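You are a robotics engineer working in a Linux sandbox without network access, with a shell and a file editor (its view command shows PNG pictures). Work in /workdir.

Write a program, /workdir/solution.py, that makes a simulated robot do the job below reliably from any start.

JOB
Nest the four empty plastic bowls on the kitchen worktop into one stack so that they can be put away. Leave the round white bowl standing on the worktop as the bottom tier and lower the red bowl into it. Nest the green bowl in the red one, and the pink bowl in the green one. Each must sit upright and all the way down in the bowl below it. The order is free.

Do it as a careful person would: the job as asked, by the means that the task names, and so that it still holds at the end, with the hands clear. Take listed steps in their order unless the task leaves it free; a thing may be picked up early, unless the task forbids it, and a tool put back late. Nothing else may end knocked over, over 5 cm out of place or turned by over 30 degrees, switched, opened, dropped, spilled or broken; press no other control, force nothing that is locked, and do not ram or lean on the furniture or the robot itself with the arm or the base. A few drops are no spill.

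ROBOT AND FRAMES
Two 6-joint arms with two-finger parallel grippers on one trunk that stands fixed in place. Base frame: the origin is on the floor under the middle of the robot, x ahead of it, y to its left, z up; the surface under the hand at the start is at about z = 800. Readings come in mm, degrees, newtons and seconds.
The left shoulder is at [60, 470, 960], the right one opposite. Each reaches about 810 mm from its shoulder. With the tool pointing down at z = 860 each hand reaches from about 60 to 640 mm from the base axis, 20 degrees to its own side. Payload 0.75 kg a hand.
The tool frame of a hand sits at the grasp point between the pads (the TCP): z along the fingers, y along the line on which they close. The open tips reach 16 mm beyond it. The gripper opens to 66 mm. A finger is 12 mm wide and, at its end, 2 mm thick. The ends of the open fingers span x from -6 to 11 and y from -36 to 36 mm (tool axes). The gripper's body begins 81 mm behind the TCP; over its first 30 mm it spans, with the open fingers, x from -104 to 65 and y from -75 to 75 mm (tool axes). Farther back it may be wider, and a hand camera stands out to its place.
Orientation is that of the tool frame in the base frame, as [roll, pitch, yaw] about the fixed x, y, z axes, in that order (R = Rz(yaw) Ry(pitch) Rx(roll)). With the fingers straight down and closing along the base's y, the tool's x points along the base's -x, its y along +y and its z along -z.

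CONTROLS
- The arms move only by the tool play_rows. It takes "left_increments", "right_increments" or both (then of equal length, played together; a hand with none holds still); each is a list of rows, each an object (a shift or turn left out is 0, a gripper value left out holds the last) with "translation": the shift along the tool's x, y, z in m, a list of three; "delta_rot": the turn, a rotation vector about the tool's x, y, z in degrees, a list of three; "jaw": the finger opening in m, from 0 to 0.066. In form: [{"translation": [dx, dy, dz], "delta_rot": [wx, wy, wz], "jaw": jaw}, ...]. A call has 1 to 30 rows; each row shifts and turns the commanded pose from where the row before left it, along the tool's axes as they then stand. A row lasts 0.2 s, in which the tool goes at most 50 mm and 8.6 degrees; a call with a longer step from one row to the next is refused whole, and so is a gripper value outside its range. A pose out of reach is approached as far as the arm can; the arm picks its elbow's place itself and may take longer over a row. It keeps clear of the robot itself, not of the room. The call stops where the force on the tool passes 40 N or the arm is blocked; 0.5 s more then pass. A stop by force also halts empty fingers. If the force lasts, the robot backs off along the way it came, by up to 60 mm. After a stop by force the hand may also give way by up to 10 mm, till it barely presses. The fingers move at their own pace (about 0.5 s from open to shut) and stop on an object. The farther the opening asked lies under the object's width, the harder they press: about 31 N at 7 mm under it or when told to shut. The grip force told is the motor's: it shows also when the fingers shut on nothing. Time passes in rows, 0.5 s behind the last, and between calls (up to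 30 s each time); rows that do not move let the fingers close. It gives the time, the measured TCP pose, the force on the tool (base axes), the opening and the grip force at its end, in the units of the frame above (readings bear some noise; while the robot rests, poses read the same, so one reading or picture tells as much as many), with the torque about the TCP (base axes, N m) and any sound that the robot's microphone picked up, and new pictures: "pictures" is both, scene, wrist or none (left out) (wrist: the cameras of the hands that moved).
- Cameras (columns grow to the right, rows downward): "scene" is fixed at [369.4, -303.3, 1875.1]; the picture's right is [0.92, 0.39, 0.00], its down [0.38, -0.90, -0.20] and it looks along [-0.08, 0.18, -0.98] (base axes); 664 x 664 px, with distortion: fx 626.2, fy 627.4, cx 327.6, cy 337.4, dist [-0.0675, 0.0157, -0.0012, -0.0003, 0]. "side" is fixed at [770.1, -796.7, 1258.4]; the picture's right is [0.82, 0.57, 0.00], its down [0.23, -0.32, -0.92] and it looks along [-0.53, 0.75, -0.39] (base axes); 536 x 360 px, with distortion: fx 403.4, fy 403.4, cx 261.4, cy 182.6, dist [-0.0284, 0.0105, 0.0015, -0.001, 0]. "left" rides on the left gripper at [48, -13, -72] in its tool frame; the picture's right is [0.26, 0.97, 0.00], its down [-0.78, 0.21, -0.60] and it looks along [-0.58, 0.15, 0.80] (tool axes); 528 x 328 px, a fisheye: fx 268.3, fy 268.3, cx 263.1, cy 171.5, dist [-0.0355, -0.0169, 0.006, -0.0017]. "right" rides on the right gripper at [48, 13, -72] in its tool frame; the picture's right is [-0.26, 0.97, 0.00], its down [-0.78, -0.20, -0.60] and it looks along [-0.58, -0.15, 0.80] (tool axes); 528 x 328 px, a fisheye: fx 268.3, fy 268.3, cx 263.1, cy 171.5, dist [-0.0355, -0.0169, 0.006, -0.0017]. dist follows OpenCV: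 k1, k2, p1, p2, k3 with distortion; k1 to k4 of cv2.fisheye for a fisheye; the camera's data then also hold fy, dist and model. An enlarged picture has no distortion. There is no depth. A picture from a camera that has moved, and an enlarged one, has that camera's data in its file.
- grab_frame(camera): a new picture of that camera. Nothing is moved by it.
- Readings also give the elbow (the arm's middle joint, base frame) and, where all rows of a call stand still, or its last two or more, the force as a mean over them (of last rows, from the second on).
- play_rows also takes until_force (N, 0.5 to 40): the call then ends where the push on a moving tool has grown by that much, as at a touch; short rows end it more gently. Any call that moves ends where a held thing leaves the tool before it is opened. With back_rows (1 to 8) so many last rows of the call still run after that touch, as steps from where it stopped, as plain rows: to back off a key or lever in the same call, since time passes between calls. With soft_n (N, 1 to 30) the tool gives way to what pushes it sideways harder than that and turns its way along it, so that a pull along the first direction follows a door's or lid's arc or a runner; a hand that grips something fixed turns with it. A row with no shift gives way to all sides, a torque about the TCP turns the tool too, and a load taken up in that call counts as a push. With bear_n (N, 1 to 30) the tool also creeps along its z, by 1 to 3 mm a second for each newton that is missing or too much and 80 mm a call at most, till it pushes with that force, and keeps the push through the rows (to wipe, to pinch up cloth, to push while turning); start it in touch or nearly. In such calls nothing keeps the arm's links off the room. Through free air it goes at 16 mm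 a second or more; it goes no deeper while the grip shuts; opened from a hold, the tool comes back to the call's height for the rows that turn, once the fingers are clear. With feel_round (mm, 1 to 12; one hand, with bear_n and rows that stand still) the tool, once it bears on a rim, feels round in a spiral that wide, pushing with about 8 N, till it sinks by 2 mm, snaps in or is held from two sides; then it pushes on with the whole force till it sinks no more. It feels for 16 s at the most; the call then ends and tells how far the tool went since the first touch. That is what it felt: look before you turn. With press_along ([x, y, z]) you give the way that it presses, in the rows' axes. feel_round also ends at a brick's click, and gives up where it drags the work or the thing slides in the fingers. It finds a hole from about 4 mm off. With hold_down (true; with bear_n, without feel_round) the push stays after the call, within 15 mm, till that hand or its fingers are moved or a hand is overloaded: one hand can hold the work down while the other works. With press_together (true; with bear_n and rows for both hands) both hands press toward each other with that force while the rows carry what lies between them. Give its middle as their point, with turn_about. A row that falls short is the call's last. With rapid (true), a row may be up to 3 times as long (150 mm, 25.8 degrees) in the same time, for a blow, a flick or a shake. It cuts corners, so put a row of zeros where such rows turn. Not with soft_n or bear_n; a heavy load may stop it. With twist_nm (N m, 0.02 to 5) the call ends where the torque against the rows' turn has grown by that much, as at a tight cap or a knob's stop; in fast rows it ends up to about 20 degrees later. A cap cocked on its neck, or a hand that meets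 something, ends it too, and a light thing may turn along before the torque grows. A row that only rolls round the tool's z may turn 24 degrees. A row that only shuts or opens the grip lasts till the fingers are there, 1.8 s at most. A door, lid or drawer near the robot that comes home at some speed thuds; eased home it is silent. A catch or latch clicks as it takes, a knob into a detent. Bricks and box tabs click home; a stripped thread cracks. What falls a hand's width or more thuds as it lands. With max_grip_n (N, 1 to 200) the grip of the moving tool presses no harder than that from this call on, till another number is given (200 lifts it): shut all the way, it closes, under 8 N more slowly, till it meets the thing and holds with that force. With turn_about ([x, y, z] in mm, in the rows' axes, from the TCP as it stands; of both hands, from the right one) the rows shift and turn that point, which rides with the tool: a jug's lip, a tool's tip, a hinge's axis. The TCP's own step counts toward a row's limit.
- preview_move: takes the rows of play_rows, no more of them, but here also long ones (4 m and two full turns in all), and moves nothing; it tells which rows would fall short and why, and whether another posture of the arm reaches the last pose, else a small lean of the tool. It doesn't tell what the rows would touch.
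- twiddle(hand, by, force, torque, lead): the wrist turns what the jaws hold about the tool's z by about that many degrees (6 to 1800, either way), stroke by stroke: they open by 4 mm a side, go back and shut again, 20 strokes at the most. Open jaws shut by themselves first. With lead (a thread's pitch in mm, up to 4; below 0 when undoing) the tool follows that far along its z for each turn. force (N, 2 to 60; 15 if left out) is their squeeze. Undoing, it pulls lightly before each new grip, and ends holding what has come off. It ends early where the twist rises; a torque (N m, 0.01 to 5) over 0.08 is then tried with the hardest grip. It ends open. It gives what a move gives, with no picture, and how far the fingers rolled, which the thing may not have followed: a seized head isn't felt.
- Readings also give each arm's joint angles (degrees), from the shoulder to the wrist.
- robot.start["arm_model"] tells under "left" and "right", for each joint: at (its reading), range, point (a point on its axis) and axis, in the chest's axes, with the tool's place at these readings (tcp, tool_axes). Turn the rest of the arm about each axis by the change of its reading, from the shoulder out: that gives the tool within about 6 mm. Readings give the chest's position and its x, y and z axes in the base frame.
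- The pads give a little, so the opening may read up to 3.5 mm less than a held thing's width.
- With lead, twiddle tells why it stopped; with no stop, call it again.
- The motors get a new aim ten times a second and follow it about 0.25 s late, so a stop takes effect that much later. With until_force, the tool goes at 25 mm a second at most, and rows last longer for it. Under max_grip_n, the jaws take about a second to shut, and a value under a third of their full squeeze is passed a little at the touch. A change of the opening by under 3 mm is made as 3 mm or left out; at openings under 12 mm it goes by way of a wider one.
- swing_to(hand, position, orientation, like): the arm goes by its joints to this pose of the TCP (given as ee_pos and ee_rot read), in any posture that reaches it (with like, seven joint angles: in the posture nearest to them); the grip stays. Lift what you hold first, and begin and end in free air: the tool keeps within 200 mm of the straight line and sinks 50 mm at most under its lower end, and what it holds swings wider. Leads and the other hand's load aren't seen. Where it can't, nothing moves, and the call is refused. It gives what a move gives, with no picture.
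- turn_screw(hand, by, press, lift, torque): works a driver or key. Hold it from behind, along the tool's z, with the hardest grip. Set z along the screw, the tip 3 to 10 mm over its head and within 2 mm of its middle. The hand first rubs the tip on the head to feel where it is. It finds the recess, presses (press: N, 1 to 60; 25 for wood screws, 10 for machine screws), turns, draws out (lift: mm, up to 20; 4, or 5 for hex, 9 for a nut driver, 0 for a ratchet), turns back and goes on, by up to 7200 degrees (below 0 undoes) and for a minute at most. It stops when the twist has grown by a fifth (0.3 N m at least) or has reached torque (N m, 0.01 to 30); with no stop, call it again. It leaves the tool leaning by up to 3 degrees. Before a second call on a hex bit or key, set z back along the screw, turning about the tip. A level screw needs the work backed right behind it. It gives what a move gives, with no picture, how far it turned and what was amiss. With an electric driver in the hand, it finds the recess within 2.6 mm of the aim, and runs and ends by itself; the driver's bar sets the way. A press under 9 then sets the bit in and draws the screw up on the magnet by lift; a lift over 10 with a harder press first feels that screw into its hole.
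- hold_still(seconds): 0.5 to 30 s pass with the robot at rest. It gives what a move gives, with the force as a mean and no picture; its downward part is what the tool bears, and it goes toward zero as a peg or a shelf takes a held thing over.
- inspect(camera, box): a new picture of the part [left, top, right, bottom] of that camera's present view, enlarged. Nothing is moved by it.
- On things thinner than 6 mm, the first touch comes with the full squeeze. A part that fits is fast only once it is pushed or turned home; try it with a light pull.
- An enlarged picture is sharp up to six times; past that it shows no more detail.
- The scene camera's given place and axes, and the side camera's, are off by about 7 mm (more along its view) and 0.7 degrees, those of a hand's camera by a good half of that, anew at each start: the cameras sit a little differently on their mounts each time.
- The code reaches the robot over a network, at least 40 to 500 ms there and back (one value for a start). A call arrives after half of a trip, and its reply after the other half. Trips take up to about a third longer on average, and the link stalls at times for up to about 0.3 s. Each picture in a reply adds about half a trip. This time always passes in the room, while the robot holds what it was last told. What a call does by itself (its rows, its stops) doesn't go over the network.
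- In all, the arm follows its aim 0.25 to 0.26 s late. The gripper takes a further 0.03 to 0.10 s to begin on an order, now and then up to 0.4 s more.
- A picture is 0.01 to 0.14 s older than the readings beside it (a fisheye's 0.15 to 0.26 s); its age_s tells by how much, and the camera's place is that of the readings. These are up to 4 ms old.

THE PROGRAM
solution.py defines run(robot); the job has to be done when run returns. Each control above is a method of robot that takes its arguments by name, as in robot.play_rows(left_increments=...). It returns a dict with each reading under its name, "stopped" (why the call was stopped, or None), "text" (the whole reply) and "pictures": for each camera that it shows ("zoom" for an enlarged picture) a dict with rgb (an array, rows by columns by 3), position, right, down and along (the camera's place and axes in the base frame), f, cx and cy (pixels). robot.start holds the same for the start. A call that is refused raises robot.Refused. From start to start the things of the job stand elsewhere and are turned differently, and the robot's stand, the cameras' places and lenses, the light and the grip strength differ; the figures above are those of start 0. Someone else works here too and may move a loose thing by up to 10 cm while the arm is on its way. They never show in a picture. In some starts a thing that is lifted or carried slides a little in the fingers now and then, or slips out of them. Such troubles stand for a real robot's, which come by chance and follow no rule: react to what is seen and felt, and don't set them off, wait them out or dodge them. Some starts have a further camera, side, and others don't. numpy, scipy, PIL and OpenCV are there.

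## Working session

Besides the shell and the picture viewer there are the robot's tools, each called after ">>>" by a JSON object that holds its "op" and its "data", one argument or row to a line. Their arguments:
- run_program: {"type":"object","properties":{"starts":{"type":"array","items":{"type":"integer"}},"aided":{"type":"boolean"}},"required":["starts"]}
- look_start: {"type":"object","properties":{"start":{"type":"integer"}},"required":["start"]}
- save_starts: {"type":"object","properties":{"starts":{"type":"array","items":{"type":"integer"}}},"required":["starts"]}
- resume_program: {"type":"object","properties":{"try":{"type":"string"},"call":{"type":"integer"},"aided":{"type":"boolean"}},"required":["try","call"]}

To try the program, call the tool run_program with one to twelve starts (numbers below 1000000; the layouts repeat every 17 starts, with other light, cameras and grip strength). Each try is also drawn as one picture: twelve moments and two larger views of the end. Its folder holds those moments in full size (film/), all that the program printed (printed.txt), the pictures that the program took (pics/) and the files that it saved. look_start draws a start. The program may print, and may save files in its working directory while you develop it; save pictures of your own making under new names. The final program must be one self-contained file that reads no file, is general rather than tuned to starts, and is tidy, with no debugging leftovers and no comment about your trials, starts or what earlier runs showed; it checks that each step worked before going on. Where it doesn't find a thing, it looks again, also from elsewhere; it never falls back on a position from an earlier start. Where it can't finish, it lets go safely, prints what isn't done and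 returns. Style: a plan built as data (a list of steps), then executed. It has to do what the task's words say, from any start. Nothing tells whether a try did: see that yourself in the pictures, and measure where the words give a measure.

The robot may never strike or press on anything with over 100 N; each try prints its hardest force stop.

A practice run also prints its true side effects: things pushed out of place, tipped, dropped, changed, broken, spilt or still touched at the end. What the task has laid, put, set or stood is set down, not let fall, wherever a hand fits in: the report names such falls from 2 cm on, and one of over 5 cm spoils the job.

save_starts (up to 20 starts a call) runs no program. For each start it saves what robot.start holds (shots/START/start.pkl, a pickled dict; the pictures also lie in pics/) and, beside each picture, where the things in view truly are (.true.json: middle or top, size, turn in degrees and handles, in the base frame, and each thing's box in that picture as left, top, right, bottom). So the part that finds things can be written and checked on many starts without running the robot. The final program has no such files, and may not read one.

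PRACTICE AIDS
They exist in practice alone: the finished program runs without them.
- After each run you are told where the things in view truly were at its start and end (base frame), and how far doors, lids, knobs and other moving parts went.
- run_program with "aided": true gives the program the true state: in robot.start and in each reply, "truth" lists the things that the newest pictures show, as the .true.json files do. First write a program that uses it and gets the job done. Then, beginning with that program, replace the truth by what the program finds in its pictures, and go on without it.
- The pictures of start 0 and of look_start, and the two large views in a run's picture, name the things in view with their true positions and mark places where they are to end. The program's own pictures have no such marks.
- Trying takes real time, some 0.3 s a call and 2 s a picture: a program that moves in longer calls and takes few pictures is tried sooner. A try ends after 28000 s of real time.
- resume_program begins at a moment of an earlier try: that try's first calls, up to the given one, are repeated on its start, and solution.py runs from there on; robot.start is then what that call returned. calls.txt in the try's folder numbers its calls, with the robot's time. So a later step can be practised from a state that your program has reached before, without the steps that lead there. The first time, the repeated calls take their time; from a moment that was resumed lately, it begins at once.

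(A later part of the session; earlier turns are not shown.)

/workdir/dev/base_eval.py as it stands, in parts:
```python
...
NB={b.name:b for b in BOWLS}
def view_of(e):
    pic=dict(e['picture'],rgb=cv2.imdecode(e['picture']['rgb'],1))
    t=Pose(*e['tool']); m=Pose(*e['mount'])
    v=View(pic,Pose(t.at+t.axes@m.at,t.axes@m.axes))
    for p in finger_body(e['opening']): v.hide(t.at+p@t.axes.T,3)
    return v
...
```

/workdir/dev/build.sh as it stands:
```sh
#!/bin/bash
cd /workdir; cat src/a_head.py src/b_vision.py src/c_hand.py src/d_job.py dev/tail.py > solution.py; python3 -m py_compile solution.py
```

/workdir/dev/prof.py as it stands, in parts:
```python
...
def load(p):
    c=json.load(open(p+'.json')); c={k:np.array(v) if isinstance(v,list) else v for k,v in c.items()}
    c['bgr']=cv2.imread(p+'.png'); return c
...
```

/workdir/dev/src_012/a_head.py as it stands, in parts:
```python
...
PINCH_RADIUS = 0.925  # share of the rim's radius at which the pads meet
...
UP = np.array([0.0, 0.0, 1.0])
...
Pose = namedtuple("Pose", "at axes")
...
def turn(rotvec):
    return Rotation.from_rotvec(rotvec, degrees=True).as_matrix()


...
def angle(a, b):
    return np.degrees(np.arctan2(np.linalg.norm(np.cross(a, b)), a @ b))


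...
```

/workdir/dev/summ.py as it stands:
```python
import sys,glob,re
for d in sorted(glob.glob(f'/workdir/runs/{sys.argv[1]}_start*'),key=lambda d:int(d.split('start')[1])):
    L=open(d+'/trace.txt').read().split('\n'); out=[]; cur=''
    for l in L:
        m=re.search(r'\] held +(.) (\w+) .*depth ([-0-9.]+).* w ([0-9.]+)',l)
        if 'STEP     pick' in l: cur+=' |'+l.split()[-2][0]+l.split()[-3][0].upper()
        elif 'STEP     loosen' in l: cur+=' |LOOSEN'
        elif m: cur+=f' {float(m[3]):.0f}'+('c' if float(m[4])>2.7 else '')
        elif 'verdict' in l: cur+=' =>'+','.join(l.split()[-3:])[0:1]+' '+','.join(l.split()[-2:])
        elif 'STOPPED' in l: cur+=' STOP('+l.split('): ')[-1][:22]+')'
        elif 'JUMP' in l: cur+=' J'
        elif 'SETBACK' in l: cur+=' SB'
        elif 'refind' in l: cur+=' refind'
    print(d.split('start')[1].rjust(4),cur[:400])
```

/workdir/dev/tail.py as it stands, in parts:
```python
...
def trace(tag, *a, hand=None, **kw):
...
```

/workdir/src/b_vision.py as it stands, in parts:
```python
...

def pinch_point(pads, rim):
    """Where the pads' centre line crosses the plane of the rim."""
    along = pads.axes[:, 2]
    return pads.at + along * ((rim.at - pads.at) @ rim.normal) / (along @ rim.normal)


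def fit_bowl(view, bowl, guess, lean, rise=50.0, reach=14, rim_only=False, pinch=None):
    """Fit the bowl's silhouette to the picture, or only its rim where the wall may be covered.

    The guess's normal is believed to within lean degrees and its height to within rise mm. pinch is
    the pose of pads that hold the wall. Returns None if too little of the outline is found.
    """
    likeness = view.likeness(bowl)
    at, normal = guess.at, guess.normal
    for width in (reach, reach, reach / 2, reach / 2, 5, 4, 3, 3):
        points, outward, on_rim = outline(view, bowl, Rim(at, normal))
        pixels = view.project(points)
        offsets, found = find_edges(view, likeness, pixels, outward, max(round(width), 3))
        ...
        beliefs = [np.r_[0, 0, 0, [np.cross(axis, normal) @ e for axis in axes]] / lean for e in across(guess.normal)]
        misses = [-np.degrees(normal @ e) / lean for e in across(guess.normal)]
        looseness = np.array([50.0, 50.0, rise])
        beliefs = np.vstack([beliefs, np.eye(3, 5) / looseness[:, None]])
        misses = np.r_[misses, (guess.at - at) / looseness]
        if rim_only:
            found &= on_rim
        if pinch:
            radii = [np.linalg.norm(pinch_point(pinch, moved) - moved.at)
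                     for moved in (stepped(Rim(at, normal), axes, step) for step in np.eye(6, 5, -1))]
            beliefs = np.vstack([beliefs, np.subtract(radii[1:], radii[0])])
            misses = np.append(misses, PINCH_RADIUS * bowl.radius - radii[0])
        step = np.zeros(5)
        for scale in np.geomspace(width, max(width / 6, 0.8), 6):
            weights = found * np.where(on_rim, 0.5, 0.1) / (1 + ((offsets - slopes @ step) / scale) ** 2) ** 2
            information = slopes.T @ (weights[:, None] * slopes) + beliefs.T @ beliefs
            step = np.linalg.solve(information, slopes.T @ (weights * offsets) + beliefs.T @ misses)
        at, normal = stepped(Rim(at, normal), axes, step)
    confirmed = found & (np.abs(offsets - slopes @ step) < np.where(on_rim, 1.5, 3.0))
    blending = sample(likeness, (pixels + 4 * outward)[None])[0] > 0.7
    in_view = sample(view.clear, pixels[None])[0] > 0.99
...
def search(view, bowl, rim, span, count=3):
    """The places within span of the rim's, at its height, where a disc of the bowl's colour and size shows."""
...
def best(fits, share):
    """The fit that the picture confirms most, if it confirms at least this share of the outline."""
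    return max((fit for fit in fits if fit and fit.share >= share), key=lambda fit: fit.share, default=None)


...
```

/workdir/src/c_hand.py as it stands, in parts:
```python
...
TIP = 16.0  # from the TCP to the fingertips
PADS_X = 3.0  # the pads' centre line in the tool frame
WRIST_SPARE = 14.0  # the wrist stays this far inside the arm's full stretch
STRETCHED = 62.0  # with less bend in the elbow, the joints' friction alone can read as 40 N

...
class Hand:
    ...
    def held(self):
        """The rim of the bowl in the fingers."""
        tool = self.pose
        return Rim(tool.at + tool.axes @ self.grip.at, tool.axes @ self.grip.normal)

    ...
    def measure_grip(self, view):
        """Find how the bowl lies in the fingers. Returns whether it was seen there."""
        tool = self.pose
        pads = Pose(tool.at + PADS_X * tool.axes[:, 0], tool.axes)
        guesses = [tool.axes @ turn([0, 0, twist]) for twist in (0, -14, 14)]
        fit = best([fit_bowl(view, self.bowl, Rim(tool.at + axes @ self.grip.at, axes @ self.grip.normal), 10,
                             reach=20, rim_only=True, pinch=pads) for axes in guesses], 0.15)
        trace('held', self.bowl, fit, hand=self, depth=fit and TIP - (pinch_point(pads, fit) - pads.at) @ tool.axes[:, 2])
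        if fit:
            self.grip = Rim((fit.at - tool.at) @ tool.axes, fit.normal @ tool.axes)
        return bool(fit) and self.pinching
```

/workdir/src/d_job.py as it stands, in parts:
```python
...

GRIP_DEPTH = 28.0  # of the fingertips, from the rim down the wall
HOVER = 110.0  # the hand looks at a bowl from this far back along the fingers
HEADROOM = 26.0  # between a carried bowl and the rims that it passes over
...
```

View /workdir/pics/m.png

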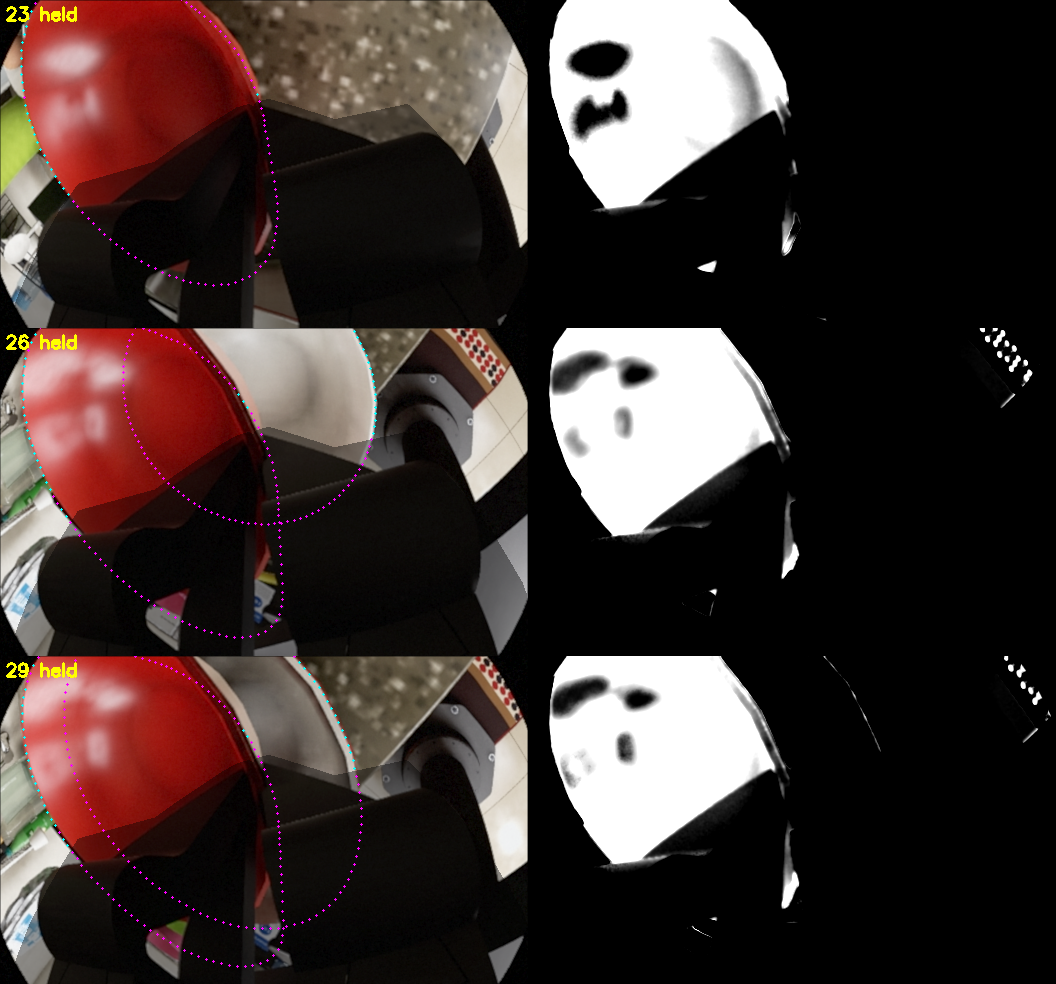

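```bash
cd /workdir && python3 - <<'EOF'
import re,glob,numpy as np
R={}
for f in glob.glob('runs/01[1-5]_start*/trace.txt'):
    for l in open(f):
        m=re.search(r'held +(.) (\w+) +sh ([\d.]+)/([\d.]+).*depth ([-\d.]+) tool \[(.*?)\] \[(.*?)\] w ([\d.]+)',l)
        if m:
            n=list(map(float,m[7].split())); R.setdefault(m[2],[]).append((float(m[5]),abs(n[1]),n[0],float(m[3]),float(m[8])))
for k,v in R.items():
    v=np.array(v); print(k)
    for lo,hi in ((0,10),(10,16),(16,22),(22,26),(26,29),(29,32),(32,36),(36,60)):
        for c in (0,1):
            s=v[(v[:,0]>=lo)&(v[:,0]<hi)&((v[:,4]>2.7)==c)]
            if len(s): print(f'  depth {lo}-{hi} corner {c} n {len(s):3d} pitch {s[:,1].mean():.1f}±{s[:,1].std():.1f} roll sd {s[:,2].std():.1f} share {s[:,3].mean():.2f} min {s[:,3].min():.2f}')
EOF
```

```text
red
  depth 10-16 corner 0 n   4 pitch 21.5±1.0 roll sd 3.6 share 0.29 min 0.24
  depth 16-22 corner 0 n   8 pitch 21.2±1.1 roll sd 3.7 share 0.28 min 0.21
  depth 22-26 corner 0 n  12 pitch 21.1±1.2 roll sd 3.8 share 0.25 min 0.21
  depth 22-26 corner 1 n   5 pitch 18.5±1.8 roll sd 4.9 share 0.32 min 0.23
  depth 26-29 corner 0 n  67 pitch 21.2±1.1 roll sd 2.9 share 0.28 min 0.21
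  depth 26-29 corner 1 n  12 pitch 20.5±1.7 roll sd 3.5 share 0.29 min 0.23
  depth 29-32 corner 0 n  44 pitch 22.0±0.8 roll sd 2.4 share 0.26 min 0.21
  depth 29-32 corner 1 n  18 pitch 21.2±1.4 roll sd 2.9 share 0.28 min 0.23
  depth 32-36 corner 0 n   9 pitch 22.9±0.8 roll sd 1.5 share 0.25 min 0.21
  depth 32-36 corner 1 n   4 pitch 23.1±0.4 roll sd 1.0 share 0.28 min 0.27
  depth 36-60 corner 0 n   2 pitch 25.1±0.2 roll sd 0.2 share 0.18 min 0.18
  depth 36-60 corner 1 n   2 pitch 21.1±0.4 roll sd 0.5 share 0.22 min 0.22
green
  depth 0-10 corner 0 n   2 pitch 20.4±0.0 roll sd 0.0 share 0.30 min 0.29
  depth 10-16 corner 0 n   2 pitch 22.1±0.1 roll sd 0.0 share 0.31 min 0.31
  depth 16-22 corner 0 n   6 pitch 21.1±0.1 roll sd 3.6 share 0.28 min 0.26
  depth 22-26 corner 0 n  41 pitch 20.7±0.6 roll sd 2.5 share 0.27 min 0.20
  depth 22-26 corner 1 n   8 pitch 20.6±0.9 roll sd 2.2 share 0.28 min 0.24
  depth 26-29 corner 0 n  56 pitch 20.5±1.2 roll sd 2.9 share 0.28 min 0.21
  depth 26-29 corner 1 n  50 pitch 20.7±1.2 roll sd 1.9 share 0.29 min 0.18
  depth 29-32 corner 0 n  14 pitch 21.7±0.9 roll sd 2.9 share 0.25 min 0.20
  depth 29-32 corner 1 n  27 pitch 21.1±0.9 roll sd 1.6 share 0.25 min 0.19
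  depth 32-36 corner 0 n   2 pitch 20.4±0.1 roll sd 0.2 share 0.23 min 0.23
  depth 32-36 corner 1 n   2 pitch 22.2±0.1 roll sd 0.9 share 0.24 min 0.23
pink
  depth 0-10 corner 0 n  11 pitch 20.7±0.6 roll sd 3.3 share 0.31 min 0.26
  depth 0-10 corner 1 n   1 pitch 19.8±0.0 roll sd 0.0 share 0.29 min 0.29
  depth 10-16 corner 0 n  20 pitch 20.1±0.9 roll sd 3.9 share 0.28 min 0.23
  depth 10-16 corner 1 n  10 pitch 20.3±0.4 roll sd 3.7 share 0.28 min 0.21
  depth 16-22 corner 0 n  24 pitch 20.6±1.0 roll sd 3.4 share 0.27 min 0.20
  depth 16-22 corner 1 n  15 pitch 20.6±1.1 roll sd 2.0 share 0.27 min 0.23
  depth 22-26 corner 0 n  38 pitch 20.3±0.9 roll sd 2.7 share 0.27 min 0.21
  depth 22-26 corner 1 n   6 pitch 20.5±1.0 roll sd 1.4 share 0.32 min 0.26
  depth 26-29 corner 0 n 103 pitch 20.5±0.9 roll sd 2.0 share 0.28 min 0.20
  depth 26-29 corner 1 n  22 pitch 19.7±1.1 roll sd 2.1 share 0.31 min 0.21
  depth 29-32 corner 0 n  40 pitch 21.1±0.7 roll sd 1.5 share 0.26 min 0.21
  depth 29-32 corner 1 n  28 pitch 20.4±0.9 roll sd 1.9 share 0.29 min 0.23
  depth 32-36 corner 0 n  12 pitch 22.0±0.7 roll sd 1.3 share 0.24 min 0.20
  depth 32-36 corner 1 n   1 pitch 22.9±0.0 roll sd 0.0 share 0.25 min 0.25
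  depth 36-60 corner 1 n   2 pitch 24.1±0.2 roll sd 0.8 share 0.21 min 0.19
```

```bash
cd /workdir && python3 - <<'EOF'
p='src/b_vision.py'; s=open(p).read()
a=s.index('def pinch_point('); b=s.index('def fit_bowl(')
s=s[:a]+'''def pinch_point(pads, rim):
    """Where the pads' centre line crosses the plane of the rim."""
    along = pads.axes[:, 2]
    return pads.at + along * ((rim.at - pads.at) @ rim.normal) / (along @ rim.normal)


def pinch_faults(bowl, pads, rim):
    """How far the rim is from one whose wall lies flat between the pads, and no deeper in than their point."""
    crossing = pinch_point(pads, rim)
    return np.array([np.linalg.norm(crossing - rim.at) - PINCH_RADIUS * bowl.radius,
                     (abs(angle(rim.normal, pads.axes[:, 1]) - 90) - PITCH) / SIG,
                     max((pads.at - crossing) @ pads.axes[:, 2], 0) / HINGE])

PITCH, SIG, HINGE = 20.7, 0.5, 1.0


'''+s[b:]
s=s.replace('''            radii = [np.linalg.norm(pinch_point(pinch, moved) - moved.at)
                     for moved in (stepped(Rim(at, normal), axes, step) for step in np.eye(6, 5, -1))]
            beliefs = np.vstack([beliefs, np.subtract(radii[1:], radii[0])])
            misses = np.append(misses, PINCH_RADIUS * bowl.radius - radii[0])
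''','''            faults, *changed = (pinch_faults(bowl, pinch, stepped(Rim(at, normal), axes, step))
                                for step in 0.01 * np.eye(6, 5, -1))
            beliefs = np.vstack([beliefs, (changed - faults).T / 0.01])
            misses = np.append(misses, -faults)
''')
open(p,'w').write(s)
EOF
cat > dev/held_eval.py <<'EOF'
exec(open('/workdir/dev/base_eval.py').read().split('def one')[0])
SETS=[(21.5,100,100),(21.5,100,1),(20.7,1,1),(20.7,.5,1),(20.7,.25,1),(21.5,.5,1)]
def one(f):
    global PITCH,SIG,HINGE
    out=[]; L=pickle.load(open(f,'rb')); prev={}
    for i,e in enumerate(L):
        if e['tag']!='held' or not e['fit']: 
            if e['tag']=='sight': prev={}
            continue
        b=NB[e['bowl']]; v=view_of(e); t=Pose(*e['tool']); T=e['truth']
        pads=Pose(t.at+3*t.axes[:,0]+(16-31)*t.axes[:,2],t.axes)
        w=L[i+1] if i+1<len(L) and L[i+1]['tag']=='base' and L[i+1]['bowl']=='white' and L[i+1]['fit'] else None
        row=[]
        for k,(PITCH,SIG,HINGE) in enumerate(SETS):
            if k in prev: g=prev[k]
            else:
                inward=1 if e['side']=='left' else -1; s=np.radians(21.5); d=28 if np.linalg.norm(e['fit'][0]-t.at)<0 or L[i-1]['opening']>20 else 14
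                n=np.array([0,inward*np.sin(s),-np.cos(s)]); o=np.array([0,inward*np.cos(s),np.sin(s)])
                g=Rim(np.array([3,0,16-d])+o*PINCH_RADIUS*b.radius,n)
            fit=best([fit_bowl(v,b,Rim(t.at+a@g.at,a@g.normal),10,reach=20,rim_only=True,pinch=pads) for a in [t.axes@turn([0,0,x]) for x in (0,-14,14)]],0.15)
            if not fit: row.append([np.nan]*6); continue
            prev[k]=Rim((fit.at-t.at)@t.axes,fit.normal@t.axes)
            err=(fit.at-w['fit'][0])-(T[b.name][0]-T['white'][0]) if w and b.name in T and 'white' in T else np.full(3,np.nan)
            row.append([31-(pinch_point(pads,fit)-pads.at)@t.axes[:,2],fit.share,abs(angle(fit.normal,t.axes[:,1])-90),err[2],np.hypot(*err[:2]),angle(fit.normal,UP)-T[b.name][1] if b.name in T else np.nan])
        out.append((f.split('/')[-2],e['n'],b.name,row))
    return out
if __name__=='__main__':
    R=sum(Pool(2).map(one,sorted(sum([glob.glob(f'/workdir/runs/{r}/log.pkl') for r in sys.argv[1:]],[]))),[])
    pickle.dump(R,open('/tmp/held.pkl','wb'))
    np.set_printoptions(precision=2)
    for name in ('red','green','pink'):
        A=np.array([r[3] for r in R if r[2]==name])
        for k,S in enumerate(SETS):
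            a=A[:,k]; print(name,S,len(a),'miss',np.isnan(a[:,0]).sum(),'maxdepth %.0f'%np.nanmax(a[:,0]),'share %.3f'%np.nanmean(a[:,1]),'pitch %.1f±%.1f'%(np.nanmean(a[:,2]),np.nanstd(a[:,2])),'dz %.1f±%.1f max %.1f'%(np.nanmean(a[:,3]),np.nanstd(a[:,3]),np.nanmax(abs(a[:,3]))),'dxy %.1f'%np.nanmean(a[:,4]),'tilt %.1f±%.1f'%(np.nanmean(a[:,5]),np.nanstd(a[:,5])))
    for r in R:
        d=np.array(r[3])[:,0]
        if np.ptp(d)>7 or np.isnan(d).any(): print(r[:3],d.round(),np.array(r[3])[:,3].round())
EOF
time python3 dev/held_eval.py '012_*' '013_*' '015_start11[2357]' 2>&1 | tail -60
```

```text
red (21.5, 100, 100) 90 miss 0 maxdepth 48 share 0.265 pitch 21.9±1.6 dz -0.1±1.4 max 3.4 dxy 1.7 tilt -0.1±0.6
red (21.5, 100, 1) 90 miss 0 maxdepth 32 share 0.266 pitch 21.7±1.5 dz -0.1±1.4 max 3.3 dxy 1.7 tilt -0.0±0.7
red (20.7, 1, 1) 90 miss 0 maxdepth 32 share 0.266 pitch 20.9±0.6 dz -1.3±1.8 max 4.4 dxy 2.4 tilt 0.1±0.9
red (20.7, 0.5, 1) 90 miss 0 maxdepth 33 share 0.266 pitch 20.7±0.3 dz -1.7±2.1 max 5.2 dxy 2.9 tilt 0.3±1.0
red (20.7, 0.25, 1) 90 miss 1 maxdepth 33 share 0.264 pitch 20.7±0.1 dz -2.0±2.1 max 5.7 dxy 3.0 tilt 0.4±1.2
red (21.5, 0.5, 1) 90 miss 1 maxdepth 33 share 0.263 pitch 21.4±0.4 dz -0.8±1.8 max 3.9 dxy 2.2 tilt -0.0±1.0
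green (21.5, 100, 100) 104 miss 0 maxdepth 33 share 0.278 pitch 21.3±1.2 dz 0.2±1.7 max 4.4 dxy 1.6 tilt -0.4±0.6
green (21.5, 100, 1) 104 miss 0 maxdepth 31 share 0.278 pitch 21.3±1.2 dz 0.2±1.6 max 3.6 dxy 1.6 tilt -0.4±0.6
green (20.7, 1, 1) 104 miss 0 maxdepth 31 share 0.277 pitch 20.9±0.5 dz -0.8±1.7 max 4.7 dxy 1.7 tilt -0.2±0.8
green (20.7, 0.5, 1) 104 miss 0 maxdepth 32 share 0.277 pitch 20.7±0.2 dz -1.1±2.0 max 5.1 dxy 1.9 tilt -0.0±0.9
green (20.7, 0.25, 1) 104 miss 0 maxdepth 33 share 0.276 pitch 20.7±0.1 dz -1.2±2.1 max 5.1 dxy 2.0 tilt 0.1±1.0
green (21.5, 0.5, 1) 104 miss 0 maxdepth 33 share 0.270 pitch 21.4±0.3 dz -0.1±1.8 max 4.1 dxy 1.5 tilt -0.2±0.8
pink (21.5, 100, 100) 188 miss 0 maxdepth 36 share 0.278 pitch 21.0±1.1 dz 0.8±2.0 max 6.6 dxy 1.8 tilt -0.3±0.8
pink (21.5, 100, 1) 188 miss 0 maxdepth 31 share 0.278 pitch 20.9±1.0 dz 0.8±1.8 max 6.6 dxy 1.7 tilt -0.3±0.8
pink (20.7, 1, 1) 188 miss 0 maxdepth 32 share 0.275 pitch 20.7±0.4 dz 0.1±1.9 max 6.6 dxy 1.6 tilt -0.2±0.8
pink (20.7, 0.5, 1) 188 miss 0 maxdepth 33 share 0.275 pitch 20.7±0.2 dz -0.0±2.0 max 6.4 dxy 1.6 tilt -0.1±0.9
pink (20.7, 0.25, 1) 188 miss 1 maxdepth 33 share 0.275 pitch 20.7±0.1 dz -0.1±2.1 max 6.4 dxy 1.7 tilt -0.1±0.9
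pink (21.5, 0.5, 1) 188 miss 0 maxdepth 33 share 0.270 pitch 21.4±0.3 dz 1.1±2.0 max 7.5 dxy 1.7 tilt -0.1±0.8
('012_start19', 21, 'red') [30. 30. 23. 23. 22. 25.] [nan nan nan nan nan nan]
('012_start19', 26, 'red') [29. 32. 22. 22. 22. 24.] [-0.  2. -4. -4. -4. -3.]
('012_start19', 54, 'green') [27. 27. 22. 20. 20. 22.] [nan nan nan nan nan nan]
('012_start19', 59, 'green') [28. 28. 23. 20. 20. 22.] [ 3.  3.  0. -1. -2. -0.]
('012_start20', 29, 'red') [13. 13.  8.  6.  5.  8.] [-1. -1. -4. -5. -6. -4.]
('012_start25', 18, 'red') [27. 27. 32. 32. nan nan] [ 0.  0.  2.  3. nan nan]
('012_start27', 44, 'green') [26. 26. 31. 32. 33. 33.] [nan nan nan nan nan nan]
('012_start30', 16, 'red') [33. 31. 21. 21. 21. 24.] [nan nan nan nan nan nan]
('012_start30', 49, 'green') [31. 30. 23. 23. 23. 25.] [ 3.  3. -1. -1. -1. -0.]
('012_start30', 51, 'green') [33. 31. 23. 23. 22. 25.] [ 4.  3. -1. -1. -1.  0.]
('012_start30', 118, 'pink') [36. 31. 26. 26. 26. 28.] [nan nan nan nan nan nan]
('012_start30', 121, 'pink') [34. 31. 26. 26. 26. 28.] [ 3.  1. -1. -1. -1. -0.]
('012_start30', 146, 'pink') [23. 23. 16. 16. 16. 18.] [ 3.  3. -1. -1. -1.  0.]
('012_start30', 164, 'pink') [17. 17.  9.  9.  9. 11.] [nan nan nan nan nan nan]
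('012_start30', 166, 'pink') [16. 16.  9.  9.  9. 11.] [ 4.  4. -0. -0. -0.  1.]
('012_start33', 46, 'green') [28. 28. 23. 21. 20. 23.] [-1. -1. -3. -4. -5. -3.]
('012_start38', 23, 'red') [30. 30. 23. 22. 22. 24.] [ 1.  1. -3. -4. -4. -2.]
('013_start25', 21, 'red') [24. 23. 31. 32. 32. 32.] [-2. -2.  2.  2.  2.  2.]
('013_start27', 15, 'red') [32. 30. 25. 24. 24. 26.] [nan nan nan nan nan nan]
('013_start27', 18, 'red') [30. 31. 24. 24. 23. 26.] [ 2.  2. -1. -2. -2. -0.]
('013_start35', 116, 'pink') [35. 31. 28. 27. 27. 29.] [5. 3. 1. 1. 1. 2.]
('013_start36', 67, 'pink') [27. 27. 32. 33. nan 33.] [nan nan nan nan nan nan]
('013_start41', 20, 'red') [29. 29. 25. 22. 22. 25.] [ 0.  0. -2. -3. -4. -2.]
('013_start41', 23, 'red') [32. 31. 24. 22. 22. 25.] [ 1.  0. -3. -4. -5. -3.]
('013_start43', 21, 'red') [29. 29. 24. 23. 22. 25.] [ 2.  2. -1. -2. -2. -0.]
('013_start44', 108, 'pink') [25. 25. 31. 32. 33. 33.] [-1. -1.  3.  3.  3.  3.]
('015_start112', 20, 'red') [34. 30. 26. 26. 26. 28.] [nan nan nan nan nan nan]
('015_start112', 22, 'red') [18. 22. 26. 26. 26. 28.] [nan nan nan nan nan nan]
('015_start113', 26, 'red') [46. 31. 31. 31. 31. 32.] [nan nan nan nan nan nan]
('015_start113', 29, 'red') [48. 31. 31. 31. 31. 31.] [nan nan nan nan nan nan]
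('015_start115', 16, 'red') [31. 31. 24. 24. 23. 26.] [nan nan nan nan nan nan]
('015_start115', 21, 'red') [30. 31. 19. 19. 19. 21.] [nan nan nan nan nan nan]
('015_start117', 17, 'red') [33. 31. 24. 23. 23. 26.] [nan nan nan nan nan nan]
('015_start117', 20, 'red') [31. 31. 24. 23. 23. 26.] [nan nan nan nan nan nan]
('015_start117', 22, 'red') [31. 31. 24. 23. 23. 25.] [nan nan nan nan nan nan]
real	1m23.095s
user	2m28.216s
sys	0m0.841s
```

```bash
cd /workdir && python3 - <<'EOF'
p='src/b_vision.py'; s=open(p).read()
a=s.index('def pinch_point('); b=s.index('def fit_bowl(')
s=s[:a]+'''def pinch_faults(bowl, pads, rim):
    """By how much the rim misses the pads' centre line, and by how much it lies farther in than their point."""
    along = pads.axes[:, 2]
    way = (rim.at - pads.at) @ rim.normal / (along @ rim.normal)
    return np.array([np.linalg.norm(pads.at + way * along - rim.at) - PINCH_RADIUS * bowl.radius, max(-way, 0)])


'''+s[b:]
open(p,'w').write(s)
p='src/c_hand.py'; s=open(p).read()
s=s.replace('''        pads = Pose(tool.at + PADS_X * tool.axes[:, 0], tool.axes)
''','''        pads = Pose(tool.at + tool.axes @ [PADS_X, 0, TIP - GRIP_DEPTH - 3], tool.axes)  # a wall can only slide out
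''')
s=s.replace("depth=fit and TIP - (pinch_point(pads, fit) - pads.at) @ tool.axes[:, 2])","depth=fit and 31 - (fit.at - pads.at) @ fit.normal / (tool.axes[:, 2] @ fit.normal))")
s=s.replace('''PADS_X = 3.0  # the pads' centre line in the tool frame
''','''PADS_X = 3.0  # the pads' centre line in the tool frame
GRIP_DEPTH = 28.0  # of the fingertips, from the rim down the wall
''')
open(p,'w').write(s)
p='src/d_job.py'; s=open(p).read()
s=s.replace('''GRIP_DEPTH = 28.0  # of the fingertips, from the rim down the wall
''','')
open(p,'w').write(s)
EOF
grep -n "pinch_point" src/*.py; dev/build.sh && echo built
```

```text
built
```

>>> {"op": "run_program", "data": {
  "starts": [113,124,125,126,127,128,129,130,131,132,133,134]
}}

```text
start 113: the program ran to its end; ended at 109 s after 82 calls; force stops 0; side effects: none; picture: runs/016_start113/film.png
truly, at the start (base frame, mm): soup bowl middle [405.0, -305.0, 830.0], turned 122.0 degrees; soup bowl middle [405.0, -100.0, 836.0], turned -90.0 degrees; dessert bowl middle [400.0, 80.0, 828.0], turned -90.0 degrees; coconut bowl middle [395.0, 277.0, 831.0], turned 167.0 degrees
truly, at the end (base frame, mm): soup bowl middle [401.0, -100.0, 834.0], turned 129.0 degrees; soup bowl middle [403.0, -101.0, 836.0], turned -89.0 degrees; dessert bowl middle [402.0, -100.0, 836.0], turned -82.0 degrees; coconut bowl middle [402.0, -100.0, 848.0], turned 134.0 degrees
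The four bowls are nested.

start 124: the program ran to its end; ended at 108 s after 80 calls; force stops 1, the hardest at 40 N; side effects: none; picture: runs/016_start124/film.png
truly, at the start (base frame, mm): soup bowl middle [536.0, -328.0, 830.0], turned -94.0 degrees; soup bowl middle [455.0, -100.0, 836.0], turned -90.0 degrees; dessert bowl middle [450.0, 80.0, 828.0], turned -90.0 degrees; coconut bowl middle [453.0, 275.0, 831.0], turned -80.0 degrees
truly, at the end (base frame, mm): soup bowl middle [451.0, -99.0, 834.0], turned -87.0 degrees; soup bowl middle [452.0, -102.0, 836.0], turned -89.0 degrees; dessert bowl middle [451.0, -99.0, 836.0], turned -85.0 degrees; coconut bowl middle [451.0, -99.0, 848.0], turned -121.0 degrees
The four bowls are nested.

start 125: the program ran to its end; ended at 123 s after 80 calls; force stops 0; side effects: none; picture: runs/016_start125/film.png
truly, at the start (base frame, mm): soup bowl middle [428.0, -360.0, 830.0], turned -21.0 degrees; soup bowl middle [405.0, -100.0, 836.0], turned -90.0 degrees; dessert bowl middle [399.0, 127.0, 828.0], turned 81.0 degrees; coconut bowl middle [398.0, 381.0, 831.0], turned -117.0 degrees
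truly, at the end (base frame, mm): soup bowl middle [405.0, -98.0, 834.0], turned 25.0 degrees; soup bowl middle [406.0, -99.0, 836.0], turned -88.0 degrees; dessert bowl middle [405.0, -98.0, 836.0], turned 64.0 degrees; coconut bowl middle [405.0, -98.0, 848.0], turned -152.0 degrees
truly, parts that move: bike handlebar turns from -60 (shut) to 60 (open) degrees: -42 at the start, -42 to -42 on the way, -42 at the end
The four bowls are nested.

start 126: the program ran to its end; ended at 115 s after 77 calls; force stops 0; side effects: none; picture: runs/016_start126/film.png
truly, at the start (base frame, mm): soup bowl middle [489.0, -299.0, 830.0], turned 110.0 degrees; soup bowl middle [455.0, -100.0, 836.0], turned -90.0 degrees; dessert bowl middle [442.0, 92.0, 828.0], turned -105.0 degrees; coconut bowl middle [457.0, 291.0, 831.0], turned 94.0 degrees
truly, at the end (base frame, mm): soup bowl middle [452.0, -99.0, 834.0], turned 129.0 degrees; soup bowl middle [453.0, -101.0, 836.0], turned -89.0 degrees; dessert bowl middle [452.0, -99.0, 836.0], turned -121.0 degrees; coconut bowl middle [452.0, -99.0, 848.0], turned 59.0 degrees
truly, parts that move: bike handlebar turns from -60 (shut) to 60 (open) degrees: -42 at the start, -42 to -42 on the way, -42 at the end
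The four bowls are nested.

start 127: the program ran to its end; ended at 128 s after 80 calls; force stops 0; side effects: none; picture: runs/016_start127/film.png
truly, at the start (base frame, mm): soup bowl middle [510.0, -305.0, 830.0], turned -163.0 degrees; soup bowl middle [403.0, -67.0, 836.0], turned -82.0 degrees; dessert bowl middle [389.0, 125.0, 828.0], turned -165.0 degrees; coconut bowl middle [401.0, 332.0, 831.0], turned -165.0 degrees; steel fork middle [725.0, -100.0, 889.0], turned -178.0 degrees
truly, at the end (base frame, mm): soup bowl middle [396.0, -62.0, 835.0], turned -133.0 degrees; soup bowl middle [396.0, -62.0, 836.0], turned -78.0 degrees; dessert bowl middle [396.0, -62.0, 837.0], turned -169.0 degrees; coconut bowl middle [396.0, -62.0, 849.0], turned 155.0 degrees
truly, parts that move: bike handlebar turns from -60 (shut) to 60 (open) degrees: -42 at the start, -42 to -42 on the way, -42 at the end
The four bowls are nested.

start 128: the program ran to its end; ended at 135 s after 87 calls; force stops 0; side effects: none; picture: runs/016_start128/film.png
truly, at the start (base frame, mm): soup bowl middle [527.0, -357.0, 830.0], turned 59.0 degrees; soup bowl middle [455.0, -100.0, 836.0], turned -90.0 degrees; dessert bowl middle [450.0, 80.0, 828.0], turned -90.0 degrees; coconut bowl middle [446.0, 262.0, 831.0], turned -72.0 degrees; saucepan middle [182.0, -968.0, 948.0], turned -140.0 degrees; rice cooker lever middle [554.0, -950.0, 868.0], slid to -0.0 (shut 0.0, open 18.0); oil bottle cap middle [700.0, -828.0, 991.0], turned -90.0 degrees; oil bottle middle [700.0, -828.0, 899.0], turned -90.0 degrees
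truly, at the end (base frame, mm): soup bowl middle [452.0, -102.0, 834.0], turned 96.0 degrees; soup bowl middle [453.0, -104.0, 836.0], turned -89.0 degrees; dessert bowl middle [453.0, -103.0, 836.0], turned -80.0 degrees; coconut bowl middle [453.0, -103.0, 848.0], turned -116.0 degrees
truly, parts that move: rice cooker lever slides from 0 (shut) to 18 (open) mm: -0 at the start, -0 to -0 on the way, -0 at the end
The four bowls are nested.

start 129: the program ran to its end; ended at 204 s after 120 calls; force stops 0; side effects: none; picture: runs/016_start129/film.png
truly, at the start (base frame, mm): soup bowl middle [530.0, -306.0, 830.0], turned 13.0 degrees; soup bowl middle [526.0, -80.0, 836.0], turned 94.0 degrees; dessert bowl middle [517.0, 121.0, 828.0], turned -1.0 degrees; coconut bowl middle [502.0, 322.0, 831.0], turned -74.0 degrees
truly, at the end (base frame, mm): soup bowl middle [518.0, -82.0, 834.0], turned 21.0 degrees; soup bowl middle [519.0, -82.0, 836.0], turned 98.0 degrees; dessert bowl middle [517.0, -82.0, 836.0], turned -12.0 degrees; coconut bowl middle [517.0, -82.0, 848.0], turned -120.0 degrees
truly, parts that move: bike handlebar turns from -60 (shut) to 60 (open) degrees: -42 at the start, -42 to -42 on the way, -42 at the end; rice cooker lever slides from 0 (shut) to 18 (open) mm: -0 at the start, -0 to -0 on the way, -0 at the end
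Setback: not in sight: the red bowl, the green bowl
The four bowls are nested.

start 130: the program ran to its end; ended at 106 s after 76 calls; force stops 0; side effects: none; picture: runs/016_start130/film.png
truly, at the start (base frame, mm): soup bowl middle [405.0, -305.0, 830.0], turned 122.0 degrees; soup bowl middle [405.0, -100.0, 836.0], turned -90.0 degrees; dessert bowl middle [400.0, 80.0, 828.0], turned -90.0 degrees; coconut bowl middle [395.0, 277.0, 831.0], turned 167.0 degrees
truly, at the end (base frame, mm): soup bowl middle [397.0, -100.0, 834.0], turned 131.0 degrees; soup bowl middle [397.0, -102.0, 836.0], turned -87.0 degrees; dessert bowl middle [397.0, -100.0, 836.0], turned -81.0 degrees; coconut bowl middle [397.0, -100.0, 848.0], turned 135.0 degrees
The four bowls are nested.

start 131: the program ran to its end; ended at 189 s after 130 calls; force stops 0; side effects: none; picture: runs/016_start131/film.png
truly, at the start (base frame, mm): soup bowl middle [555.0, -281.0, 830.0], turned -86.0 degrees; soup bowl middle [557.0, -81.0, 836.0], turned 85.0 degrees; dessert bowl middle [508.0, 131.0, 828.0], turned -92.0 degrees; coconut bowl middle [495.0, 388.0, 831.0], turned -162.0 degrees; saucepan middle [232.0, -968.0, 948.0], turned -140.0 degrees; back burner knob middle [70.0, -748.0, 823.0], turned to 0.0 degrees (shut 0.0, open 160.0); rice cooker lever middle [604.0, -950.0, 868.0], slid to -0.0 (shut 0.0, open 18.0); oil bottle cap middle [750.0, -828.0, 991.0], turned -90.0 degrees
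truly, at the end (base frame, mm): soup bowl middle [548.0, -78.0, 834.0], turned -54.0 degrees; soup bowl middle [549.0, -78.0, 836.0], turned 88.0 degrees; dessert bowl middle [548.0, -78.0, 836.0], turned -84.0 degrees; coconut bowl middle [548.0, -78.0, 848.0], turned 133.0 degrees
truly, parts that move: back burner knob turns from 0 (shut) to 160 (open) degrees: 0 at the start, 0 to 0 on the way, 0 at the end; rice cooker lever slides from 0 (shut) to 18 (open) mm: -0 at the start, -0 to -0 on the way, -0 at the end; bike handlebar turns from -60 (shut) to 60 (open) degrees: -42 at the start, -42 to -42 on the way, -42 at the end
Setback: the green bowl does not sit upright and all the way down in the stack
The four bowls are nested.

start 132: the program ran to its end; ended at 163 s after 107 calls; force stops 0; side effects: none; picture: runs/016_start132/film.png
truly, at the start (base frame, mm): soup bowl middle [465.0, -334.0, 830.0], turned -178.0 degrees; soup bowl middle [455.0, -150.0, 836.0], turned -90.0 degrees; dessert bowl middle [450.0, 30.0, 828.0], turned -90.0 degrees; coconut bowl middle [449.0, 266.0, 831.0], turned -53.0 degrees
truly, at the end (base frame, mm): soup bowl middle [447.0, -153.0, 834.0], turned -158.0 degrees; soup bowl middle [449.0, -153.0, 836.0], turned -88.0 degrees; dessert bowl middle [447.0, -153.0, 836.0], turned -85.0 degrees; coconut bowl middle [447.0, -153.0, 848.0], turned -49.0 degrees
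truly, parts that move: bike handlebar turns from -60 (shut) to 60 (open) degrees: -42 at the start, -42 to -42 on the way, -42 at the end
The four bowls are nested.

start 133: the program ran to its end; ended at 114 s after 78 calls; force stops 0; side effects: none; picture: runs/016_start133/film.png
truly, at the start (base frame, mm): soup bowl middle [475.0, -329.0, 830.0], turned 86.0 degrees; soup bowl middle [405.0, -100.0, 836.0], turned -90.0 degrees; dessert bowl middle [400.0, 80.0, 828.0], turned -90.0 degrees; coconut bowl middle [391.0, 265.0, 831.0], turned -177.0 degrees; steel fork middle [725.0, -100.0, 889.0], turned -178.0 degrees
truly, at the end (base frame, mm): soup bowl middle [401.0, -99.0, 834.0], turned 93.0 degrees; soup bowl middle [402.0, -100.0, 836.0], turned -88.0 degrees; dessert bowl middle [401.0, -99.0, 836.0], turned -81.0 degrees; coconut bowl middle [401.0, -99.0, 848.0], turned 171.0 degrees
The four bowls are nested.

start 134: the program ran to its end; ended at 131 s after 97 calls; force stops 0; side effects: none; picture: runs/016_start134/film.png
truly, at the start (base frame, mm): soup bowl middle [496.0, -410.0, 830.0], turned -150.0 degrees; soup bowl middle [437.0, -146.0, 836.0], turned -91.0 degrees; dessert bowl middle [387.0, 29.0, 828.0], turned -88.0 degrees; coconut bowl middle [395.0, 304.0, 831.0], turned 169.0 degrees; steel fork middle [725.0, -150.0, 889.0], turned -178.0 degrees; rice paddle middle [760.0, -160.0, 899.0], turned 0.0 degrees
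truly, at the end (base frame, mm): soup bowl middle [430.0, -148.0, 834.0], turned -126.0 degrees; soup bowl middle [432.0, -148.0, 836.0], turned -89.0 degrees; dessert bowl middle [430.0, -148.0, 836.0], turned -126.0 degrees; coconut bowl middle [430.0, -148.0, 848.0], turned 126.0 degrees
truly, parts that move: bike handlebar turns from -60 (shut) to 60 (open) degrees: -42 at the start, -42 to -42 on the way, -42 at the end
The four bowls are nested.
```

```bash
cd /workdir && python3 dev/summ.py 016; grep -v "  mv " runs/016_start129/trace.txt | cut -c1-160 | sed -n 1,45p; ls runs/016_start129/pics | head -30
```

```text
 113  |rR J 23 16 15 =>T -0.3,0.4 |gR 26 24 22 =>T -1.0,1.7 |pL 28 30 31 =>T -1.0,0.4
 124  |rR 27 28 28 =>T 0.3,1.4 |gR 28 25 28 =>T -0.5,3.1 |pL 27 STOP(the force on the tool ) 22 22 =>T -1.3,0.9
 125  |rR J 26 23 23 =>T -0.3,0.3 |gL 26 28 27 =>T -2.1,2.1 |pL 29 29 29 =>T -1.1,1.3
 126  |rR 27 27 27 =>T -1.4,1.1 |gR 26 25 25 =>T -1.0,1.7 |pL 28 28 30 =>T -1.6,1.4
 127  |rR J 30c 28c 29c =>T -0.1,1.5 |gL 28 18 10 =>T -0.3,2.5 |pL 31c 31c 31c =>T 0.3,2.4
 128  |rR 28 29 29 =>T -0.4,1.6 |gR J 27 26 26 =>T -1.9,2.4 |pL 25 26 26 =>T -0.7,1.1
 129  |rR 31 31 28 =>T 0.2,1.2 |gR 21 11 13 =>T -1.3,2.3 |pL 30 22 24 |pR 28 26 28 =>T -1.4,0.6 SB
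 130  |rR 28 26 28 =>T -0.9,1.3 |gR 28 30 28 =>T -0.9,1.3 |pL 28 28 27 =>T -1.3,0.3
 131  |rR 30c 34c 29c =>T -1.2,1.0 |gL 27 28 29 |gR 26c 24c 24c =>F 4.1,8.0 =>F 4.1,9.1 SB |LOOSEN 9c 9c =>T -0.9,1.7 |pL 27 21 21 |pR 30c 31c 31c =>T -2.1,2.2
 132  |rR J 30 24 28 =>T -0.7,1.0 |gR 30c 30c 29c =>T -1.2,2.5 |pL 27 29 31 |pR 29c 29c 28c =>T -1.7,1.6
 133  |rR 31 27 24 =>T -0.1,1.1 |gR 27 25 26 =>T 1.0,4.3 |pL 28c 29c 27c =>T -1.3,0.4
 134  |rR 29 19 20 =>T -2.1,0.8 |gR 29c 24c 24c =>T -1.4,1.5 |pL 30 24 25 |pR 28 28 27 =>T -1.3,0.4
[  7  19.2] found    None pink (array([496. , 315. , 862.2]), np.float64(1.0))
[  7  19.2] found    None green (array([510.6, 111.8, 858.1]), np.float64(1.0))
[  7  19.2] found    None red (array([ 523.6, -321.5,  860.8]), np.float64(0.84))
[  7  19.2] found    None white (array([519.4, -91.5, 874.4]), np.float64(1.0))
[  7  19.2] survey   white
[  7  19.2] STEP     pick right red None
[  9  24.4] sight    r red   sh 0.93/0.94 at [ 530.2 -311.6  857. ] n [-0.3 -0.4]
[ 11  27.5] sight    r red   sh 0.82/0.83 at [ 530.6 -309.8  856.3] n [-0.2 -0. ]
[ 13  30.1] sight    r red   sh 0.66/0.80 at [ 530.9 -308.4  856.5] n [-0.2 -0.1]
[ 13  30.1] side     0
[ 13  30.1] before shut [-0.5  0.1  0.3]
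[ 14  31.8] shut     2.1
[ 16  33.5] held     r red   sh 0.25/0.33 at [ 530.5 -315.6  872.9] n [ 3.5 -2.3] depth 30.8 tool [ 10.6 -63.   13.2] [  3.2 -22.9] w 2.1
[ 16  33.5] STEP     nest right red None
[ 16  33.5] aside    0.0 18.0
[ 17  36.0] lifted   
[ 19  39.2] held     r red   sh 0.22/0.42 at [531.3 -81.9 949.1] n [0.4 0.3] depth 31.0 tool [ 12.3 -62.7  13.2] [  4.4 -22.9] w 2.1
[ 19  39.2] base     r white sh 0.18/0.18 at [526.5 -82.9 868.1] n [-0.  0.] rel [ 4.8  1.  80.9]
[ 19  39.2] aside    0.0 18.0
[ 21  42.2] held     r red   sh 0.24/0.43 at [526.6 -82.9 899.5] n [-0.5 -0.1] depth 28.0 tool [ 13.1 -63.   15.2] [  4.1 -22.1] w 2.1
[ 21  42.2] base     r white sh 0.18/0.18 at [526.8 -81.6 868.3] n [0. 0.] rel [-0.3 -1.3 31.2]
[ 21  42.2] aside    0.0 18.0
[ 23  44.4] base     r white sh 0.17/0.17 at [526.7 -81.2 868.7] n [0. 0.] rel [ 0.8  0.2 12.8]
[ 23  44.4] gap      20.0 [ 0.8  0.2 19.8]
[ 23  44.4] release  
[ 24  46.5] opened   
[ 25  48.6] out      
[ 25  48.6] STEP     check right red None
[ 27  50.4] after    r red   sh 0.98/1.00 at [522.  -88.2 861. ] n [ 1.1 -0.4]
[ 27  50.4] after    r white sh 0.81/0.83 at [523.3 -84.7 867.8] n [0.3 0.4] rel [-1.3 -3.5 -6.8]
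[ 27  50.4] verdict  True 0.2 1.2
[ 28  54.4] STEP     pick right green None
[ 30  58.9] sight    r green sh 0.74/0.82 at [520.  115.7 851. ] n [-0.5 -0.4]
[ 32  61.7] sight    r green sh 0.68/0.77 at [520.2 117.5 851.7] n [1.8 0.6]
[ 37  67.9] sight    r green sh 0.75/0.81 at [517.9 118.7 854.1] n [-0.6 -0.1]
[ 37  67.9] side     0
[ 37  67.9] before shut [-4.1  0.6 -0.4]
[ 42  74.6] shut     2.1
[ 44  76.2] held     r green sh 0.29/0.57 at [516.8 116.8 869.5] n [-5.9 -5.6] depth 21.0 tool [  2.7 -60.3  18.6] [ -1.2 -20.9] w 2.1
[ 44  76.2] STEP     nest right green None
[ 44  76.2] aside    0.4715122901442186 18.0
[ 45  78.8] lifted   
[ 47  82.0] held     r green sh 0.37/0.61 at [524.6 -88.9 943.1] n [-0.6 -0.2] depth 10.7 tool [  2.9 -60.2  29. ] [ -2.3 -21. ] w 2.1
[ 47  82.0] base     r white sh 0.18/0.18 at [523.3 -82.9 869.3] n [-0.  0.] rel [ 1.3 -6.  73.8]
[ 47  82.0] aside    -0.11466601891780215 18.0
000_left.json
000_left.png
000_right.json
000_right.png
000_scene.json
000_scene.png
000_side.json
000_side.png
004_left.json
004_left.png
008_right.json
008_right.png
009_scene.json
009_scene.png
011_right.json
011_right.png
014_right.json
014_right.png
016_right.json
016_right.png
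020_right.json
020_right.png
024_right.json
024_right.png
026_right.json
026_right.png
029_right.json
029_right.png
034_right.json
034_right.png
```

```bash
cd /workdir && grep -v "  mv " runs/016_start129/trace.txt | cut -c1-130 | tail -42; ls runs/016_start129/pics/*scene.png; sed -n '/STEP     pick right green/,/STEP     nest/p' runs/016_start129/trace.txt | cut -c1-150
```

```text
[ 93 155.2] release  
[ 94 157.3] opened   
[ 95 159.3] out      
[ 95 159.3] STEP     check right pink None
[ 97 161.2] after    r pink  sh 0.87/1.00 at [519.6 -86.7 875.7] n [-0.  -0.6]
[ 97 161.2] after    r white sh 0.56/0.72 at [521.6 -86.4 869.6] n [0.3 0.1] rel [-2.  -0.3  6.1]
[ 97 161.2] verdict  True -1.4 0.6
[ 99 165.2] found    None pink None
[ 99 165.2] found    None green None
[ 99 165.2] found    None red None
[ 99 165.2] found    None white None
[101 168.9] found    left pink (array([ 545.4, -105.1,  857.8]), np.float64(0.57))
[101 168.9] found    left green None
[101 168.9] found    left red None
[101 168.9] found    left white None
[103 172.3] found    left green None
[103 172.3] found    left red None
[103 172.3] found    left white None
[105 175.8] found    left green None
[105 175.8] found    left red None
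[105 175.8] found    left white None
[107 179.0] found    left green None
[107 179.0] found    left red None
[107 179.0] found    left white None
[109 184.2] found    None green None
[109 184.2] found    None red None
[109 184.2] found    None white None
[111 187.8] found    right green None
[111 187.8] found    right red None
[111 187.8] found    right white None
[113 191.1] found    right green None
[113 191.1] found    right red None
[113 191.1] found    right white (array([523.7, -89.6, 869.1]), np.float64(0.78))
[115 194.3] found    right green None
[115 194.3] found    right red None
[117 197.5] found    right green None
[117 197.5] found    right red None
[119 202.7] found    None green None
[119 202.7] found    None red None
[119 202.7] SETBACK  not in sight: the red bowl, the green bowl
[120 202.7] found    None pink (array([512.1, -93.8, 861.4]), np.float64(0.5))
[120 202.7] survey   pink
runs/016_start129/pics/000_scene.png
runs/016_start129/pics/009_scene.png
runs/016_start129/pics/122_scene.png
runs/016_start129/pics/133_scene.png
runs/016_start129/pics/144_scene.png
runs/016_start129/pics/145_scene.png
[ 28  54.4] STEP     pick right green None
      mv 29 r miss [  0.1   2.8 -12.5] q3 39.2 F [-30.1   0.6  -5.1] w 65.9
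[ 30  58.9] sight    r green sh 0.74/0.82 at [520.  115.7 851. ] n [-0.5 -0.4]
      mv 31 r miss [-1.4 -1.3 -1.5] q3 40.1 F [-29.2   1.2  -0.2] w 31.9
[ 32  61.7] sight    r green sh 0.68/0.77 at [520.2 117.5 851.7] n [1.8 0.6]
      mv 33 r miss [3.  0.9 1.6] q3 36.4 F [-12.1  -0.1   4. ] w 31.9
      mv 34 r miss [-4.5  1.8 -2.9] q3 41.0 F [36.5  0.4 -3.7] w 31.9
      mv 35 r miss [ 3.2 -0.8  2.2] q3 36.4 F [-33.3   1.2   1.1] w 31.9
      mv 36 r miss [-0.7 -1.2 -0.8] q3 38.4 F [36.9 -0.6 -4.1] w 31.9
[ 37  67.9] sight    r green sh 0.75/0.81 at [517.9 118.7 854.1] n [-0.6 -0.1]
[ 37  67.9] side     0
[ 37  67.9] before shut [-4.1  0.6 -0.4]
      mv 38 r miss [ 1.7 -1.   4.7] q3 37.6 F [-8.1  0.2 -7.3] w 31.9
      mv 39 r miss [ 1.4 -0.5  1.7] q3 37.7 F [ 5.  -0.9  5.6] w 31.9
      mv 40 r miss [-1.2  1.3 -2.8] q3 38.4 F [3.9 0.4 2.8] w 31.9
      mv 41 r miss [1.  1.1 1.2] q3 37.7 F [-22.5   0.6  -2.5] w 31.9
[ 42  74.6] shut     2.1
      mv 43 r miss [ -4.8  -0.1 -11.9] q3 39.7 F [38.3 -0.8 -4.1] w 2.1
[ 44  76.2] held     r green sh 0.29/0.57 at [516.8 116.8 869.5] n [-5.9 -5.6] depth 21.0 tool [  2.7 -60.3  18.6] [ -1.2 -20.9] w 2.1
[ 44  76.2] STEP     nest right green None
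```

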